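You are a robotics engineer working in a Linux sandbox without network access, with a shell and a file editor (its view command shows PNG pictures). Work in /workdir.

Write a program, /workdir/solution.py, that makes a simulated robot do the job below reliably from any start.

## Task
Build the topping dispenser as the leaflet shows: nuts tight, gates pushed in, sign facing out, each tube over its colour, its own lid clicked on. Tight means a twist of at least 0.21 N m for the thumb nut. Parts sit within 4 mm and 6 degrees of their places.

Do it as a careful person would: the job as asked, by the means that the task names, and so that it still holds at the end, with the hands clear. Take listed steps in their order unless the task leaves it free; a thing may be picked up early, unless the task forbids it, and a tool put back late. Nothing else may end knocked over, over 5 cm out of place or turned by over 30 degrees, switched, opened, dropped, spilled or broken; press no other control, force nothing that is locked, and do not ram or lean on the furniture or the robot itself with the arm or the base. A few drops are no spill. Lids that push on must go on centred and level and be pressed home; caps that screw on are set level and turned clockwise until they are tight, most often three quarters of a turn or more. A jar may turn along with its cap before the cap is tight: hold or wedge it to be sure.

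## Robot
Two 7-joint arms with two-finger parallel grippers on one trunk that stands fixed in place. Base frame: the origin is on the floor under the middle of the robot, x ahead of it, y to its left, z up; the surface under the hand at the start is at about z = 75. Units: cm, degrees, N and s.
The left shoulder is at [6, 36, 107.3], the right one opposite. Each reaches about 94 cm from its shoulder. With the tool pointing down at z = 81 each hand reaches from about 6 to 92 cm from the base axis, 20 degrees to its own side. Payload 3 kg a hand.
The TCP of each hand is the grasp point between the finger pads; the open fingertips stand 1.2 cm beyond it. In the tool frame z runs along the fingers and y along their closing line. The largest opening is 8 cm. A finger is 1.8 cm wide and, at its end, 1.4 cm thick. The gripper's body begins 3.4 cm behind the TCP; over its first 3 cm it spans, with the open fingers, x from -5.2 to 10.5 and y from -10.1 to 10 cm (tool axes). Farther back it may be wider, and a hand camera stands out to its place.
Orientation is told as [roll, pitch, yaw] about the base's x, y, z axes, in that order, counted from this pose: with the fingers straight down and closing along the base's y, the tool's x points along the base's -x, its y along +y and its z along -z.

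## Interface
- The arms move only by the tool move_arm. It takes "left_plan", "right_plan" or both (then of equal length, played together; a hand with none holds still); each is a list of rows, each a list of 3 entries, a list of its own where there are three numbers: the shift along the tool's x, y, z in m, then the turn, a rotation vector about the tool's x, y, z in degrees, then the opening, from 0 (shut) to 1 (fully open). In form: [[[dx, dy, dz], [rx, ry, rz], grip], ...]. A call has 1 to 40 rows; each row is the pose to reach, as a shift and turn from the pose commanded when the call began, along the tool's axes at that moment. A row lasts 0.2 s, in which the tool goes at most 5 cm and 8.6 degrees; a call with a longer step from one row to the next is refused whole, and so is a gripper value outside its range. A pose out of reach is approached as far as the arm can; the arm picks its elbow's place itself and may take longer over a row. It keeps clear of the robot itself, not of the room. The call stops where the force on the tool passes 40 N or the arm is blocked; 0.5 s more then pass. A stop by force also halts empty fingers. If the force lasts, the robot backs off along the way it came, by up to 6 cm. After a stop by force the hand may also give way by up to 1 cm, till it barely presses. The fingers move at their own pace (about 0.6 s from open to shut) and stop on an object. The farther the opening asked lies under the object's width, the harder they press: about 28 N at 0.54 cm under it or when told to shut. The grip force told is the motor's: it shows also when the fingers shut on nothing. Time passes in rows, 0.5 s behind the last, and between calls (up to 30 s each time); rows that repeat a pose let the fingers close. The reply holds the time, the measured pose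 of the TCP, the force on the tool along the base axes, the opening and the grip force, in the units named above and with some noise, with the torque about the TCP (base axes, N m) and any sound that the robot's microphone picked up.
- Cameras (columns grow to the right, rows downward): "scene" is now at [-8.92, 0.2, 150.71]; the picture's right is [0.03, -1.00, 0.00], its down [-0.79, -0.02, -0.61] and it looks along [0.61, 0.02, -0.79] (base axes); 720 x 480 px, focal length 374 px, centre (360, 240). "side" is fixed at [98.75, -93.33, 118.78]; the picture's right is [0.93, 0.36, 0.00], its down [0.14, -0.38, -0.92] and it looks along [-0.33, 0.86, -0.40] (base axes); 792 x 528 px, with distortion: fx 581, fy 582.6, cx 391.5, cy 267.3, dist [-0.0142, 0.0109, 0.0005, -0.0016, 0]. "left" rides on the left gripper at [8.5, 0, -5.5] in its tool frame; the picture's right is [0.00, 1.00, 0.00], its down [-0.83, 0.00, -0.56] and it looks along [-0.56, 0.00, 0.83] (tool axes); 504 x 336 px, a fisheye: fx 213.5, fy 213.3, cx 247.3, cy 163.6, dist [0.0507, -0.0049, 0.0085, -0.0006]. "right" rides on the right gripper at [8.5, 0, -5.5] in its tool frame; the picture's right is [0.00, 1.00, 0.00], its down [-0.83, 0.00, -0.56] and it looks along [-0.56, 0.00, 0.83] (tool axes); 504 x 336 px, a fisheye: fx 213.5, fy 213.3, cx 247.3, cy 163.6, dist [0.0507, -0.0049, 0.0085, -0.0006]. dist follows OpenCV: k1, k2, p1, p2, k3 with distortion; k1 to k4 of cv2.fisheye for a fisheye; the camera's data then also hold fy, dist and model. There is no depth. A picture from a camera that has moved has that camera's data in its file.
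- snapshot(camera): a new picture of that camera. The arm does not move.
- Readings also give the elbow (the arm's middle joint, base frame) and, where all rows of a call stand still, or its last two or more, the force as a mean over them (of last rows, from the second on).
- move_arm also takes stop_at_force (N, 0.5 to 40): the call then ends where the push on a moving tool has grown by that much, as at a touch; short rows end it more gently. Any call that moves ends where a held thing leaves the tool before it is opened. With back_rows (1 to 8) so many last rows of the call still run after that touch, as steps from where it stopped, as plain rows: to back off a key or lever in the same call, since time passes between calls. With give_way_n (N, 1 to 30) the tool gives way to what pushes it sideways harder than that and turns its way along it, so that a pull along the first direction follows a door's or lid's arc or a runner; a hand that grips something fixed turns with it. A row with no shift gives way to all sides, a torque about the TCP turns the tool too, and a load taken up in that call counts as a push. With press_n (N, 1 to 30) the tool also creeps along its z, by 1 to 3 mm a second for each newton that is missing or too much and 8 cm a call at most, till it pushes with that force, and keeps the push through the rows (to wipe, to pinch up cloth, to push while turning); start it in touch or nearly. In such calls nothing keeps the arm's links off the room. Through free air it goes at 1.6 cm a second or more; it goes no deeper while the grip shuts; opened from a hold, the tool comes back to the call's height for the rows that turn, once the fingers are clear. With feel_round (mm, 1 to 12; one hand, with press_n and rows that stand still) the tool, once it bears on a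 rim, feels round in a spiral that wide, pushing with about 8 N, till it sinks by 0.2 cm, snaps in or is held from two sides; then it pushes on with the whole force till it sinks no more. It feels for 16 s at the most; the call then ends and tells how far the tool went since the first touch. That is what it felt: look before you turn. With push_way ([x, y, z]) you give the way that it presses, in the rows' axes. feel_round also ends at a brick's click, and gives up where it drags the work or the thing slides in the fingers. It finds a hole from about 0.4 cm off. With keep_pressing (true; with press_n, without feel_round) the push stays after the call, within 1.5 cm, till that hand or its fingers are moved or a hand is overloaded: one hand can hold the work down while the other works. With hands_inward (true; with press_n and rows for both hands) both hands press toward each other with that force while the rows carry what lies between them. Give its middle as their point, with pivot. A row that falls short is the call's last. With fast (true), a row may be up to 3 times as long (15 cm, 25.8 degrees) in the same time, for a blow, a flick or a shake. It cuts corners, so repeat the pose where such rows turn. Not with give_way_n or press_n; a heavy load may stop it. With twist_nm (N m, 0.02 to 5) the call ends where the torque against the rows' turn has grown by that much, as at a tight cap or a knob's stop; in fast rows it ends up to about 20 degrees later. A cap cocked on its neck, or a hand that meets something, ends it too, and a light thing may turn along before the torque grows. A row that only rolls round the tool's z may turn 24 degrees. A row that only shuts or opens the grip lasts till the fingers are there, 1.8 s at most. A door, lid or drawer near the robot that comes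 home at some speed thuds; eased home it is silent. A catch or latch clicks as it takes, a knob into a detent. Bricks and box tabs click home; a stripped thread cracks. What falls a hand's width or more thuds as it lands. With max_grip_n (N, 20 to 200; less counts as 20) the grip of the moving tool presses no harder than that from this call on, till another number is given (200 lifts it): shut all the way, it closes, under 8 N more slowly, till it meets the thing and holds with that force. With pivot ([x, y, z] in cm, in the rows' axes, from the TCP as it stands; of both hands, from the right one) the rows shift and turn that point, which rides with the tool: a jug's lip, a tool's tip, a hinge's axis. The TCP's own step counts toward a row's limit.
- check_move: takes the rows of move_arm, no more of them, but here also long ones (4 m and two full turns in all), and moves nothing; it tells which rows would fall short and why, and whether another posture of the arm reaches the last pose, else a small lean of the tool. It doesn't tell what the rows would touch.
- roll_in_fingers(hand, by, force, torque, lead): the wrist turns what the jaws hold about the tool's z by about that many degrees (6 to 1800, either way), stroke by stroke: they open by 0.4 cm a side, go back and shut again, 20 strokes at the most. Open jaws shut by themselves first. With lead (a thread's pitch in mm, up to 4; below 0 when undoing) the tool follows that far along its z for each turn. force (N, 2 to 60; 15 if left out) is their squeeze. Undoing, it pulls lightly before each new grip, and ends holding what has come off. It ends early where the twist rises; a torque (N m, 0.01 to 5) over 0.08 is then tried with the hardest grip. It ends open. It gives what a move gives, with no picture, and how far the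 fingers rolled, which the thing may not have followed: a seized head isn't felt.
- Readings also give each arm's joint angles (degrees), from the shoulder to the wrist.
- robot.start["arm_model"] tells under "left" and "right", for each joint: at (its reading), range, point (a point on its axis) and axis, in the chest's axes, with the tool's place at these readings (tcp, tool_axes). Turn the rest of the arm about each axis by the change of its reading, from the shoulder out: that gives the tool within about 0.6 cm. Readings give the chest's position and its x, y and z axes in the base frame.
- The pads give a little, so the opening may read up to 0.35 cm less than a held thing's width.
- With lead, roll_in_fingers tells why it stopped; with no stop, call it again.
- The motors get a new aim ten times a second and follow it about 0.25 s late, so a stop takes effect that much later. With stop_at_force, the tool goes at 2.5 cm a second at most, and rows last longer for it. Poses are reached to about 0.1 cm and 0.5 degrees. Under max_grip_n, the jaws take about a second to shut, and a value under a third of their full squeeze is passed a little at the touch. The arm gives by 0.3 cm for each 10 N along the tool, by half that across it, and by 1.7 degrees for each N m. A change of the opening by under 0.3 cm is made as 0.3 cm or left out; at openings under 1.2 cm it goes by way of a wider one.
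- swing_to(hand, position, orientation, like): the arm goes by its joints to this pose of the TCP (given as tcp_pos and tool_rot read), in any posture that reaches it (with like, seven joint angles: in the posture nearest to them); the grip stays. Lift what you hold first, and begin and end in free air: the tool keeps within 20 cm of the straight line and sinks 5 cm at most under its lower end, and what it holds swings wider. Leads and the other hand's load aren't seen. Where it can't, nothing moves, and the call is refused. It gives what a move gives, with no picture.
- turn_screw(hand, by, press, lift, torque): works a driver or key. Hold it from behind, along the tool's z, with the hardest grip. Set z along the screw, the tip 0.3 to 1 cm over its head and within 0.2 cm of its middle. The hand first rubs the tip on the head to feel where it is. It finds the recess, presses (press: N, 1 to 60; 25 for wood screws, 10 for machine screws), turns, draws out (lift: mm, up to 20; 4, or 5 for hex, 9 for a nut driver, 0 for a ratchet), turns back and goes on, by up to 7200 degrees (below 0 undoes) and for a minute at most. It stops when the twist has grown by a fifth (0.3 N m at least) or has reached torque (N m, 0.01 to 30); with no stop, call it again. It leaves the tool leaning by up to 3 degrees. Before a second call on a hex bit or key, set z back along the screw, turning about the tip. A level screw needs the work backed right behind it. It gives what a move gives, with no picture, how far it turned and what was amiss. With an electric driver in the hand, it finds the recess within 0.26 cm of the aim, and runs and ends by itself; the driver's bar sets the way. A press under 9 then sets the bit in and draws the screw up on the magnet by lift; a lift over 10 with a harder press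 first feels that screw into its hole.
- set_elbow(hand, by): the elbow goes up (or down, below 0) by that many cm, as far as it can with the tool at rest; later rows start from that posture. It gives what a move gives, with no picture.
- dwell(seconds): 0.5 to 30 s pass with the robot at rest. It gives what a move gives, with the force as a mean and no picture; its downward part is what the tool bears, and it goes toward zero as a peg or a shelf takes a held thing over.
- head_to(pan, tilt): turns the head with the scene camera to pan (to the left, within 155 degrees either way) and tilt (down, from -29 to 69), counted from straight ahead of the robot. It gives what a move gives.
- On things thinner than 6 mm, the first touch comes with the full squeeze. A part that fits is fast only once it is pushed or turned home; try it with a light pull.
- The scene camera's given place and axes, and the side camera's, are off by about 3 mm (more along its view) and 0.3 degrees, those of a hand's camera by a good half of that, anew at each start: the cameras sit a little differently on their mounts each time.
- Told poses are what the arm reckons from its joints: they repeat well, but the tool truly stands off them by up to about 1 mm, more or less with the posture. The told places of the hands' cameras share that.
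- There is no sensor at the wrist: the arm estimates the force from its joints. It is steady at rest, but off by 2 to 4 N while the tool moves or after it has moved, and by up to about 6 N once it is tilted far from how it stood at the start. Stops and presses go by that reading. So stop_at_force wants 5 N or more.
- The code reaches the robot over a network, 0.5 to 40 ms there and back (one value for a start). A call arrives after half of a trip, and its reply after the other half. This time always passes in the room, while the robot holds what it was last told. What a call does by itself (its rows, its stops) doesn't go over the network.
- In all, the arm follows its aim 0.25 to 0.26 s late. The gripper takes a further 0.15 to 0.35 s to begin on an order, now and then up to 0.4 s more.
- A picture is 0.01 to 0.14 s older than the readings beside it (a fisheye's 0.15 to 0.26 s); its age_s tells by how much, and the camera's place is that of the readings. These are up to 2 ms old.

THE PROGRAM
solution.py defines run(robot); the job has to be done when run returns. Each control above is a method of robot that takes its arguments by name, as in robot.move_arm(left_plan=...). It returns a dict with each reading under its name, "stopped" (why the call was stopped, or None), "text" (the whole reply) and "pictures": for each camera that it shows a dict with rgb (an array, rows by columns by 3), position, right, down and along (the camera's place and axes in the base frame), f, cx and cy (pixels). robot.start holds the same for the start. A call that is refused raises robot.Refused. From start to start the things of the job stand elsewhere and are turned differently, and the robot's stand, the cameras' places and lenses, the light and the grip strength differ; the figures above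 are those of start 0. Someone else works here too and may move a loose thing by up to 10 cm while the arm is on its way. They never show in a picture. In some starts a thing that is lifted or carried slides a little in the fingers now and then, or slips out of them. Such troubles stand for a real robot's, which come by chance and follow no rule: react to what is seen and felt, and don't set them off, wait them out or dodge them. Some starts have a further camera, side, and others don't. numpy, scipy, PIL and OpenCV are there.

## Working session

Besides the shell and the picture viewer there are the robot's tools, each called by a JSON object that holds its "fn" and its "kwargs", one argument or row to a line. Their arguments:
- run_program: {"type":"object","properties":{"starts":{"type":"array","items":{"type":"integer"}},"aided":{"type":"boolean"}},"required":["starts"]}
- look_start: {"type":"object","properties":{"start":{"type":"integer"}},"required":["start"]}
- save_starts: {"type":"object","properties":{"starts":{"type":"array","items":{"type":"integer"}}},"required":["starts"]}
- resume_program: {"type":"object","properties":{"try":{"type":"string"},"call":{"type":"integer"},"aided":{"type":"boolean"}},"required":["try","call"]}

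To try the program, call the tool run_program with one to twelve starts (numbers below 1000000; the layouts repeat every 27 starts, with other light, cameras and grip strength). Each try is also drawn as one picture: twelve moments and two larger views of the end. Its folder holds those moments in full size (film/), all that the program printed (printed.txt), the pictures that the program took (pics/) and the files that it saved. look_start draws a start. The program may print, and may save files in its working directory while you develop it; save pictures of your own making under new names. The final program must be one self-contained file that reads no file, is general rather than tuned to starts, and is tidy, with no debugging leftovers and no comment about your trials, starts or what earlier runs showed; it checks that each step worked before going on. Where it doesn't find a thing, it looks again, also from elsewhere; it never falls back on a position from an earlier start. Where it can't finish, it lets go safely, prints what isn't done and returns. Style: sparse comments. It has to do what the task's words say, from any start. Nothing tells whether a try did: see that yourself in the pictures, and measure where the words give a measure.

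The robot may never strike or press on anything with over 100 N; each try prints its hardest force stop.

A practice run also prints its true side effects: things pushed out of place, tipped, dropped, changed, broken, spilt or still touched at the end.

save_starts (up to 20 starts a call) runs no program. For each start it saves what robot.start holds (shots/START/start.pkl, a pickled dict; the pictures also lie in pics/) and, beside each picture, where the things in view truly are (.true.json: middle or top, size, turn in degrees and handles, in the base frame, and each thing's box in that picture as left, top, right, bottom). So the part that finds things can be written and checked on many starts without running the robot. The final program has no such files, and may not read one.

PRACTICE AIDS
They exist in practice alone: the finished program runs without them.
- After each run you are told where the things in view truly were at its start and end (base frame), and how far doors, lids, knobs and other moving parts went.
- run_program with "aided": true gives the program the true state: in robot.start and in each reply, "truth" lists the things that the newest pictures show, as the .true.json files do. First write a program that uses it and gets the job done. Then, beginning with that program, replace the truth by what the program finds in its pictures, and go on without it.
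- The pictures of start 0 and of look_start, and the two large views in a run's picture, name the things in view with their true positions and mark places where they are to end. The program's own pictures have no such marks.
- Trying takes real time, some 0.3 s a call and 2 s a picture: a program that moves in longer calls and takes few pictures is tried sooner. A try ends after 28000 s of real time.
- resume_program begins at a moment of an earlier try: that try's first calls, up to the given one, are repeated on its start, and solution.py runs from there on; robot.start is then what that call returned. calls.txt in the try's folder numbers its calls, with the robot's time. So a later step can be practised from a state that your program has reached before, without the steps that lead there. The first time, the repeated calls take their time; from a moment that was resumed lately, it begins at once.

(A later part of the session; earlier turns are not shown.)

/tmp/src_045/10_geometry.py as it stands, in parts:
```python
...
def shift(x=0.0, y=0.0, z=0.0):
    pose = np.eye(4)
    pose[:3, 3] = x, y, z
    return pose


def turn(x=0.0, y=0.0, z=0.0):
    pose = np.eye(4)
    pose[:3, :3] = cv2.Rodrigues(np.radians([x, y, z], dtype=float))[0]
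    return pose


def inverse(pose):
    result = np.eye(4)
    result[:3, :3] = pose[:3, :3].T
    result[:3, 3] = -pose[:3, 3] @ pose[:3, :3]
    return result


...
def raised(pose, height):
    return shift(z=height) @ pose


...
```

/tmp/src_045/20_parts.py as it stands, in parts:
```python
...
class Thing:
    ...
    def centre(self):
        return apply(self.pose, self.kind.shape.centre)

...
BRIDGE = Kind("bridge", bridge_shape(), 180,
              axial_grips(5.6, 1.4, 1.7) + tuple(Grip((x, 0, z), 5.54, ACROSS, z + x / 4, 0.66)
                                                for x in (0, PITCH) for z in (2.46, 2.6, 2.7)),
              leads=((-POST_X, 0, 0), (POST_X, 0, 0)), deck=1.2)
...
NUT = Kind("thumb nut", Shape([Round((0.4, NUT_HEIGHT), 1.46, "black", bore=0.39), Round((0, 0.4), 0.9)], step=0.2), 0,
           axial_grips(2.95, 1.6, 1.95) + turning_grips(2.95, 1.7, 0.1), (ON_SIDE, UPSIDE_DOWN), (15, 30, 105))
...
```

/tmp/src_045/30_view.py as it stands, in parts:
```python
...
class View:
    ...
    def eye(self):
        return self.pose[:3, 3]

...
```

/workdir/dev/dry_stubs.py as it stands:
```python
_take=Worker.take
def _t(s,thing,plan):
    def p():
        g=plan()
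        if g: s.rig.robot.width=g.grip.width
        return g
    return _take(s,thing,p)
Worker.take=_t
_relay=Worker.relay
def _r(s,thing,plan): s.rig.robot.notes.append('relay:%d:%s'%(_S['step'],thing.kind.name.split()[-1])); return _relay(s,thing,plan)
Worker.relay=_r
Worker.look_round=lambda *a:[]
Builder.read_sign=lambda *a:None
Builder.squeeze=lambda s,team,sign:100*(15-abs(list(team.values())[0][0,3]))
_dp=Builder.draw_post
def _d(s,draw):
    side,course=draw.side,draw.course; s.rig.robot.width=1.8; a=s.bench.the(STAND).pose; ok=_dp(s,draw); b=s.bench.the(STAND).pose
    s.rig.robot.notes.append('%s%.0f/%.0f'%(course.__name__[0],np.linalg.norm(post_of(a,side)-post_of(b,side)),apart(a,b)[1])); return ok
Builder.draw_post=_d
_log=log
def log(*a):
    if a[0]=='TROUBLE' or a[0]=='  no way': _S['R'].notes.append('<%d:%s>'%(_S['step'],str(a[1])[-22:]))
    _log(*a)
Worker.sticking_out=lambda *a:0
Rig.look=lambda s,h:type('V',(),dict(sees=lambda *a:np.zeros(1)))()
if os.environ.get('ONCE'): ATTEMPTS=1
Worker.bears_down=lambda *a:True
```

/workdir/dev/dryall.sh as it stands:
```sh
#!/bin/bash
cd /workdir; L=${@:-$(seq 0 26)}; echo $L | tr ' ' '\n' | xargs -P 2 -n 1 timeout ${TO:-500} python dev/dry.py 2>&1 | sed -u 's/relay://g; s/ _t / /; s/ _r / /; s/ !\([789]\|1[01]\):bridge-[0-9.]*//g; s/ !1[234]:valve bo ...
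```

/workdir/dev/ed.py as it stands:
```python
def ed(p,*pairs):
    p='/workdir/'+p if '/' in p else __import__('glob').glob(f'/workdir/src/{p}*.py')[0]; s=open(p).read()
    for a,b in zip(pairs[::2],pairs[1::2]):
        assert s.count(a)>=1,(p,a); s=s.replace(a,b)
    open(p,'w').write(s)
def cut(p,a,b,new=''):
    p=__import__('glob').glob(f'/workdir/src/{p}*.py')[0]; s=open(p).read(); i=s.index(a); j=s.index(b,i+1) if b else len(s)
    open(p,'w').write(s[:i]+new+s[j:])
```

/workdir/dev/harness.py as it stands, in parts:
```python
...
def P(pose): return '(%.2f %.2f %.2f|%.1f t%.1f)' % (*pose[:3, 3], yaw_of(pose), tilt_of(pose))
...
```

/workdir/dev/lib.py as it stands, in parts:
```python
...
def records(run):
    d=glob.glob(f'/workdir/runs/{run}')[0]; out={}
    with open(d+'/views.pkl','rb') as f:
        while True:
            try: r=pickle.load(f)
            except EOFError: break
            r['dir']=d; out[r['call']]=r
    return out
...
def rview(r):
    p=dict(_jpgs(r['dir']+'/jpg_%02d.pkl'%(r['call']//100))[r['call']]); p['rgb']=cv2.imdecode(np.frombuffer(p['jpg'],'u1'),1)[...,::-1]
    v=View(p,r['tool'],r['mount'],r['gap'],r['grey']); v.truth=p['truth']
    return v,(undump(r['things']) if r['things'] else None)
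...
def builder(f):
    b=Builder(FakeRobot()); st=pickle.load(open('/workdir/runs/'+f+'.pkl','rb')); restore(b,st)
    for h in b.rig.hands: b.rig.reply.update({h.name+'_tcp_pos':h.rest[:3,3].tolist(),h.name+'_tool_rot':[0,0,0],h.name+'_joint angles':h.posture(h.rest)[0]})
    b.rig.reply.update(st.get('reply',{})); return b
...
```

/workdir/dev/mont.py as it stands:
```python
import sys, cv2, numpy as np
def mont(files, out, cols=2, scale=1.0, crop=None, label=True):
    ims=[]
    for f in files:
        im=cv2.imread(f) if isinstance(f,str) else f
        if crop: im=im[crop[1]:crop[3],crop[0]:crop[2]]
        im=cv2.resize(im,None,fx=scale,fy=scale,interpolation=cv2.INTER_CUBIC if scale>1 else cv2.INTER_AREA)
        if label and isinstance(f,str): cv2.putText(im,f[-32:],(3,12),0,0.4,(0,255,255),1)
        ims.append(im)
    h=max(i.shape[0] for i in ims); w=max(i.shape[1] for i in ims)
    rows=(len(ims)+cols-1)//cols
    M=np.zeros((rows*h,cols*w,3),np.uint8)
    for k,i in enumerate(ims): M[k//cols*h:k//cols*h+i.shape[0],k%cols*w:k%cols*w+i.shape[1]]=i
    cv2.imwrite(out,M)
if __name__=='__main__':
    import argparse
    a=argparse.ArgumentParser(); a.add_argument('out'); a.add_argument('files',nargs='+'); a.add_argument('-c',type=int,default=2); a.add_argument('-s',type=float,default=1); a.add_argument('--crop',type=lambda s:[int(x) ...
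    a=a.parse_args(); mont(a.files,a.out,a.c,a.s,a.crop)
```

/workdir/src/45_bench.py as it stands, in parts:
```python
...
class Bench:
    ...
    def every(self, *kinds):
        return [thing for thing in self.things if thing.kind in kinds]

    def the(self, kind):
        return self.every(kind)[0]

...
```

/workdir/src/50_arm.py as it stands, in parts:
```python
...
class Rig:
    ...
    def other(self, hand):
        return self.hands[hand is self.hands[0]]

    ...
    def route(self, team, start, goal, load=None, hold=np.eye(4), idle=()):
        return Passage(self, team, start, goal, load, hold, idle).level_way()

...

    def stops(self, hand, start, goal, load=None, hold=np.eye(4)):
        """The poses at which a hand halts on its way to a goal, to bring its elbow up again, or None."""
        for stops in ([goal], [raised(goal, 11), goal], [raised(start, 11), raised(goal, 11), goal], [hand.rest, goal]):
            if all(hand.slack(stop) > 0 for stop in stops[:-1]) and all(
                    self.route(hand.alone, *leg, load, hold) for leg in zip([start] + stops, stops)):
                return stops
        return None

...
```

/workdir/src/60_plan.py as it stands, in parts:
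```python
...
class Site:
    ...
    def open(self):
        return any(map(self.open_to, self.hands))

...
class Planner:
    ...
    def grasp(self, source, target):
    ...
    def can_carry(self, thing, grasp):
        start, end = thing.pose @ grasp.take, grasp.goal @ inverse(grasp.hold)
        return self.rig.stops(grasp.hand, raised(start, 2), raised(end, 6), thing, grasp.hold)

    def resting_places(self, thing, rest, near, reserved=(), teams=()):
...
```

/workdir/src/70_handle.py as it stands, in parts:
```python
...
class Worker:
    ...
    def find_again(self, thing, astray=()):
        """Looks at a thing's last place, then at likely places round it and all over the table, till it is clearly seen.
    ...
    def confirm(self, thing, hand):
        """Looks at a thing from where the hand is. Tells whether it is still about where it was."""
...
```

```bash
cd /workdir && for r in runs/045_*; do grep -B1 "STEP 2 " $r/log.txt | sed -E 's/^\[([0-9]+) ([0-9]+)s\].*/\2/' | tr '\n' ' '; echo -n "| "; done; echo; for r in runs/045_*; do grep -c "  stand (" $r/log.txt | tr '\n' ' '; done
```

```text
369 384 | 331 337 | 620 621 | 423 427 | 608 614 | 162 174 | 906 906 | 474 479 | 294 297 | 190 202 | 356 373 | 496 498 | 
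1 1 1 2 1 0 5 2 1 0 1 1 
```

```bash
cd /workdir && cat > /tmp/e.py <<'E'
exec(open('/workdir/dev/ed.py').read())
ed('50', '''    def stops(self, hand, start, goal, load=None, hold=np.eye(4)):''', '''    def stops(self, hand, start, goal, load=None, hold=np.eye(4), idle=()):''',
'''self.route(hand.alone, *leg, load, hold) for leg''', '''self.route(hand.alone, *leg, load, hold, idle) for leg''')
ed('60', '''        start, end = thing.pose @ grasp.take, grasp.goal @ inverse(grasp.hold)
        return self.rig.stops(grasp.hand, raised(start, 2), raised(end, 6), thing, grasp.hold)
''', '''        start, end, other = thing.pose @ grasp.take, grasp.goal @ inverse(grasp.hold), self.rig.other(grasp.hand)
        return self.rig.stops(grasp.hand, raised(start, 2), raised(end, 6), thing, grasp.hold, {other: other.rest})
''')
E
python /tmp/e.py; NOSAVE=1 LAST=1 TO=100 dev/dryall.sh 7 9 22 23 24 25 26 | cut -c1-150
```

```text
9 ok calls 60 rows 522 38s 1:tray 1:nut 1:cup t5/8 s61/168 
7 ok calls 89 rows 743 55s 1:tray 1:nut 1:cup 1:nut 1:gate t7/11 s61/163 
22 ok calls 73 rows 566 25s 1:bridge 1:holder 1:gate 1:gate t16/30 s39/79 
24 ok calls 29 rows 225 14s 1:tray t3/6 s25/47 
23 ok calls 75 rows 584 47s 1:tray 1:nut 1:nut 1:cup t6/9 s61/160 
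26 ok calls 0 rows 0 4s  
25 ok calls 73 rows 541 74s 1:bridge 1:holder 1:cup 1:body t21/36 s38/76 
```

```bash
cd /workdir && cat > /tmp/a.py <<'E'
exec(open('/workdir/dev/lib.py').read())
R=records('045_start151'); b=builder('045_start151/state_06'); B=b.bench; br=B.the(BRIDGE); br.pose=shift(60.6,7.04,84.27)@turn(z=87)
seq=iter([(175,177,179),(184,186,188),(236,238,240),(242,244,246),(248,250,252),(254,256,258),(260,262,264),(272,274,276),(323,325,327)]*3)
def lr(h,p,c=False): print('look',p,c); return [rview(R[c])[0] for c in next(seq)]
b.look_round=lr; b.round_up=lambda a:print('round up',[(t.kind.name,P(t.pose)) for t in a])
b.find_again(br); print(P(br.pose),br.score)
nut=min(B.every(NUT),key=lambda t:abs(t.centre[1]-21)); nut.pose=shift(81.66,22.79,75)
b.rig.look=lambda h:rview(R[338])[0]
print(b.confirm(nut,b.rig.hands[0]))
E
python /tmp/a.py | cut -c1-200 & NOSAVE=1 python dev/dry.py 045_start146/state_07 | cut -c1-200; wait
```

```text
look [60.6   7.04 85.07] False
  refit thumb nut (74.74 22.03 75.00|0.0 t0.0) [-0.11  0.45  0.    0.    0.    0.  ] 0.00
  refit thumb nut (73.77 10.21 75.00|0.0 t0.0) [ 0.15  0.69  0.    0.    0.   -0.  ] 0.16
  refit tube (70.70 30.55 75.00|0.0 t0.0) [0.03 0.05 0.   0.   0.   0.01] 0.67
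  refit tube (51.41 30.56 75.65|0.0 t0.0) [-0.01  0.15  0.    0.    0.    0.  ] 0.59
  searched bridge [60.6   7.04 85.07] [('(60.60 7.04 84.27|87.0 t0.0)', 1.0), ('(76.00 6.90 75.00|97.0 t0.0)', 0.62)]
look [76.   6.9 75.8] False
  refit tube (70.65 30.62 75.00|0.0 t0.0) [-0.05  0.07  0.    0.    0.    0.01] 0.65
  refit tube (89.34 20.82 75.00|0.0 t0.0) [-0.03  0.04  0.    0.    0.    0.  ] 0.62
  refit valve body (91.49 29.49 75.00|43.8 t0.0) [ 0.09  0.04  0.    0.    0.   -0.07] 0.63
  searched bridge [76.   6.9 75.8] [('(76.00 6.90 75.00|97.0 t0.0)', 0.62), ('(76.02 6.88 75.00|97.1 t0.0)', 0.65)]
round up []
(76.02 6.88 75.00|97.1 t0.0) 0.6538819801911002
  refit tube (88.55 20.04 75.00|0.0 t0.0) [-0.79 -0.78  0.    0.    0.   -0.  ] 0.13
  refit valve body (91.40 29.44 75.00|43.6 t0.0) [-0.1  -0.05  0.    0.    0.   -0.19] 0.66
  refit thumb nut (81.65 22.81 75.00|0.0 t0.0) [-0.01  0.02  0.    0.    0.    0.  ] 0.59
round up [('tube', '(89.34 20.82 75.00|0.0 t0.0)')]
False
045_start146/state_07 ok calls 428 rows 3223 134s relay:12:gate relay:14:gate relay:21:holder !7:bridge-1.6 !8:bridge-1.6 !10:bridge-0.4 !12:valve body-0.3 !13:thumb nut-1.1 !14:valve body-0.6
```

```bash
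cd /workdir && python build.py && wc solution.py && ls runs | tail -5 && cat build.py && nproc
```

```text
3166 lines
  3166  18623 164828 solution.py
045_start155
045_start156
045_start157
046_start154
dry
"""python build.py [final] [extra.py]: concatenates src/*.py; lines ending in #DEV are kept only in practice builds."""
import sys,glob,re
final='final' in sys.argv
text=''.join(open(f).read() for f in sorted(glob.glob('/workdir/src/[0-9]*.py')))
if final: text=''.join(l for l in text.splitlines(True) if not l.rstrip().endswith('#DEV'))
else:
    text='import os\nos.environ.update(OPENBLAS_NUM_THREADS="1", OMP_NUM_THREADS="1")\n'+text
    text+=open('/workdir/dev/harness.py').read()
    for f in sys.argv[1:]: text+='RESUME = pickle.loads(%r)\n'%open(f,'rb').read() if f.endswith('.pkl') else 'LAST = %s\n'%f if f.isdigit() else open(f).read()
compile(text,'solution.py','exec'); open('/workdir/solution.py','w').write(text); print(len(text.splitlines()),'lines')
2
```

```bash
cd /workdir && grep -n "def find_again" -A60 src/70_handle.py
```

```text
83:    def find_again(self, thing, astray=()):
84-        """Looks at a thing's last place, then at likely places round it and all over the table, till it is clearly seen.
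85-
86-        Neighbours that it may have knocked astray are looked for too.
87-        """
88-        bench, views, visited, unseen = self.bench, [], [], []
89-        kind, known = bench.whole(thing), bench.others(thing, *bench.riders(thing), *self.rig.lost, *astray)
90-
91-        def inspect(guess, closely=False):
92-            if closely or all(np.linalg.norm(guess.centre - place) > 10 for place in visited):
93-                visited.append(guess.centre)
94-                fresh = self.look_round(self.nearer_hand(guess.centre), guess.centre, closely)
95-                for other in [] if astray else self.unseen_round(guess, fresh, known):
96-                    known.remove(other)
97-                    unseen.append(other)
98-                views.extend(view.without(known) for view in fresh)
99-            found = bench.best_near(guess, views, known)  #DEV
100-            log("  searched", kind.name, guess.centre, [(P(each.pose), round(float(each.score), 2)) for each in (guess, found)]); return found  #DEV
101-            return bench.best_near(guess, views, known)
102-
103-        def credit(found):
104-            return found.score * 0.85 ** sum(np.linalg.norm(found.centre - place) < 2.5 for place in self.blanks)
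105-
106-        def likelihood(found):
107-            return credit(found) + 0.1 * (np.linalg.norm(found.centre - visited[0]) < 1.5)
108-
109-        seen = [inspect(Thing(kind, thing.pose))]
110-        for reach, enough in ((28, CLEAR), (150, SURE)):
111-            if max(map(credit, seen)) < enough:
112-                if reach > 28:
113-                    views.extend(view.without(known) for own in self.tour(110).values() for view in own)
114-                guesses = bench.guesses(kind, views, known, thing.centre, reach)
115-                for guess in [each for k, each in enumerate(guesses) if not any(map(each.is_near, guesses[:k]))][:5]:
116-                    if max(map(credit, seen)) < min(CLEAR, 1.8 * guess.score):
117-                        seen.append(inspect(guess))
118-        seen.sort(key=likelihood, reverse=True)
119-        if seen[0].score < 0.6 and thing.kind in SMALL:
120-            seen = [inspect(each, True) for k, each in enumerate(seen[:3])
121-                    if likelihood(each) >= 0.8 * likelihood(seen[0]) and not any(map(each.is_near, seen[:k]))]
122-        elif thing.kind in LARGE and cdist([seen[0].centre], visited).min() > 10:
123-            seen.append(inspect(seen[0]))
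124-        best = max(seen, key=likelihood)
125-        if best.score < (SURE if astray else np.interp(np.linalg.norm(best.centre - visited[0]), (0.5, 2.5), (FAINT, SEEN))):
126-            raise Trouble(f"the {kind.name} can't be found")
127-        bench.relocate(thing, best.pose)
128-        thing.score = best.score
129-        self.round_up([other for other in unseen if not best.covers(other)])
130-
131-    def round_up(self, astray):
132-        for k, thing in enumerate(astray):
133-            try:
134-                self.find_again(thing, astray[k:])
135-            except Trouble:
136-                self.blanks.append(thing.centre)
137-
138-    def neighbours(self, thing, reach):
139-        return [other for other in self.bench.loose if other is not thing and np.linalg.norm(other.centre - thing.centre) < reach]
140-
141-    def unseen_round(self, thing, views, known):
142-        return [other for other in self.neighbours(thing, 12 + thing.kind.shape.radius)
143-                if other in known and not self.refit(other, views, least=SEEN)]
```

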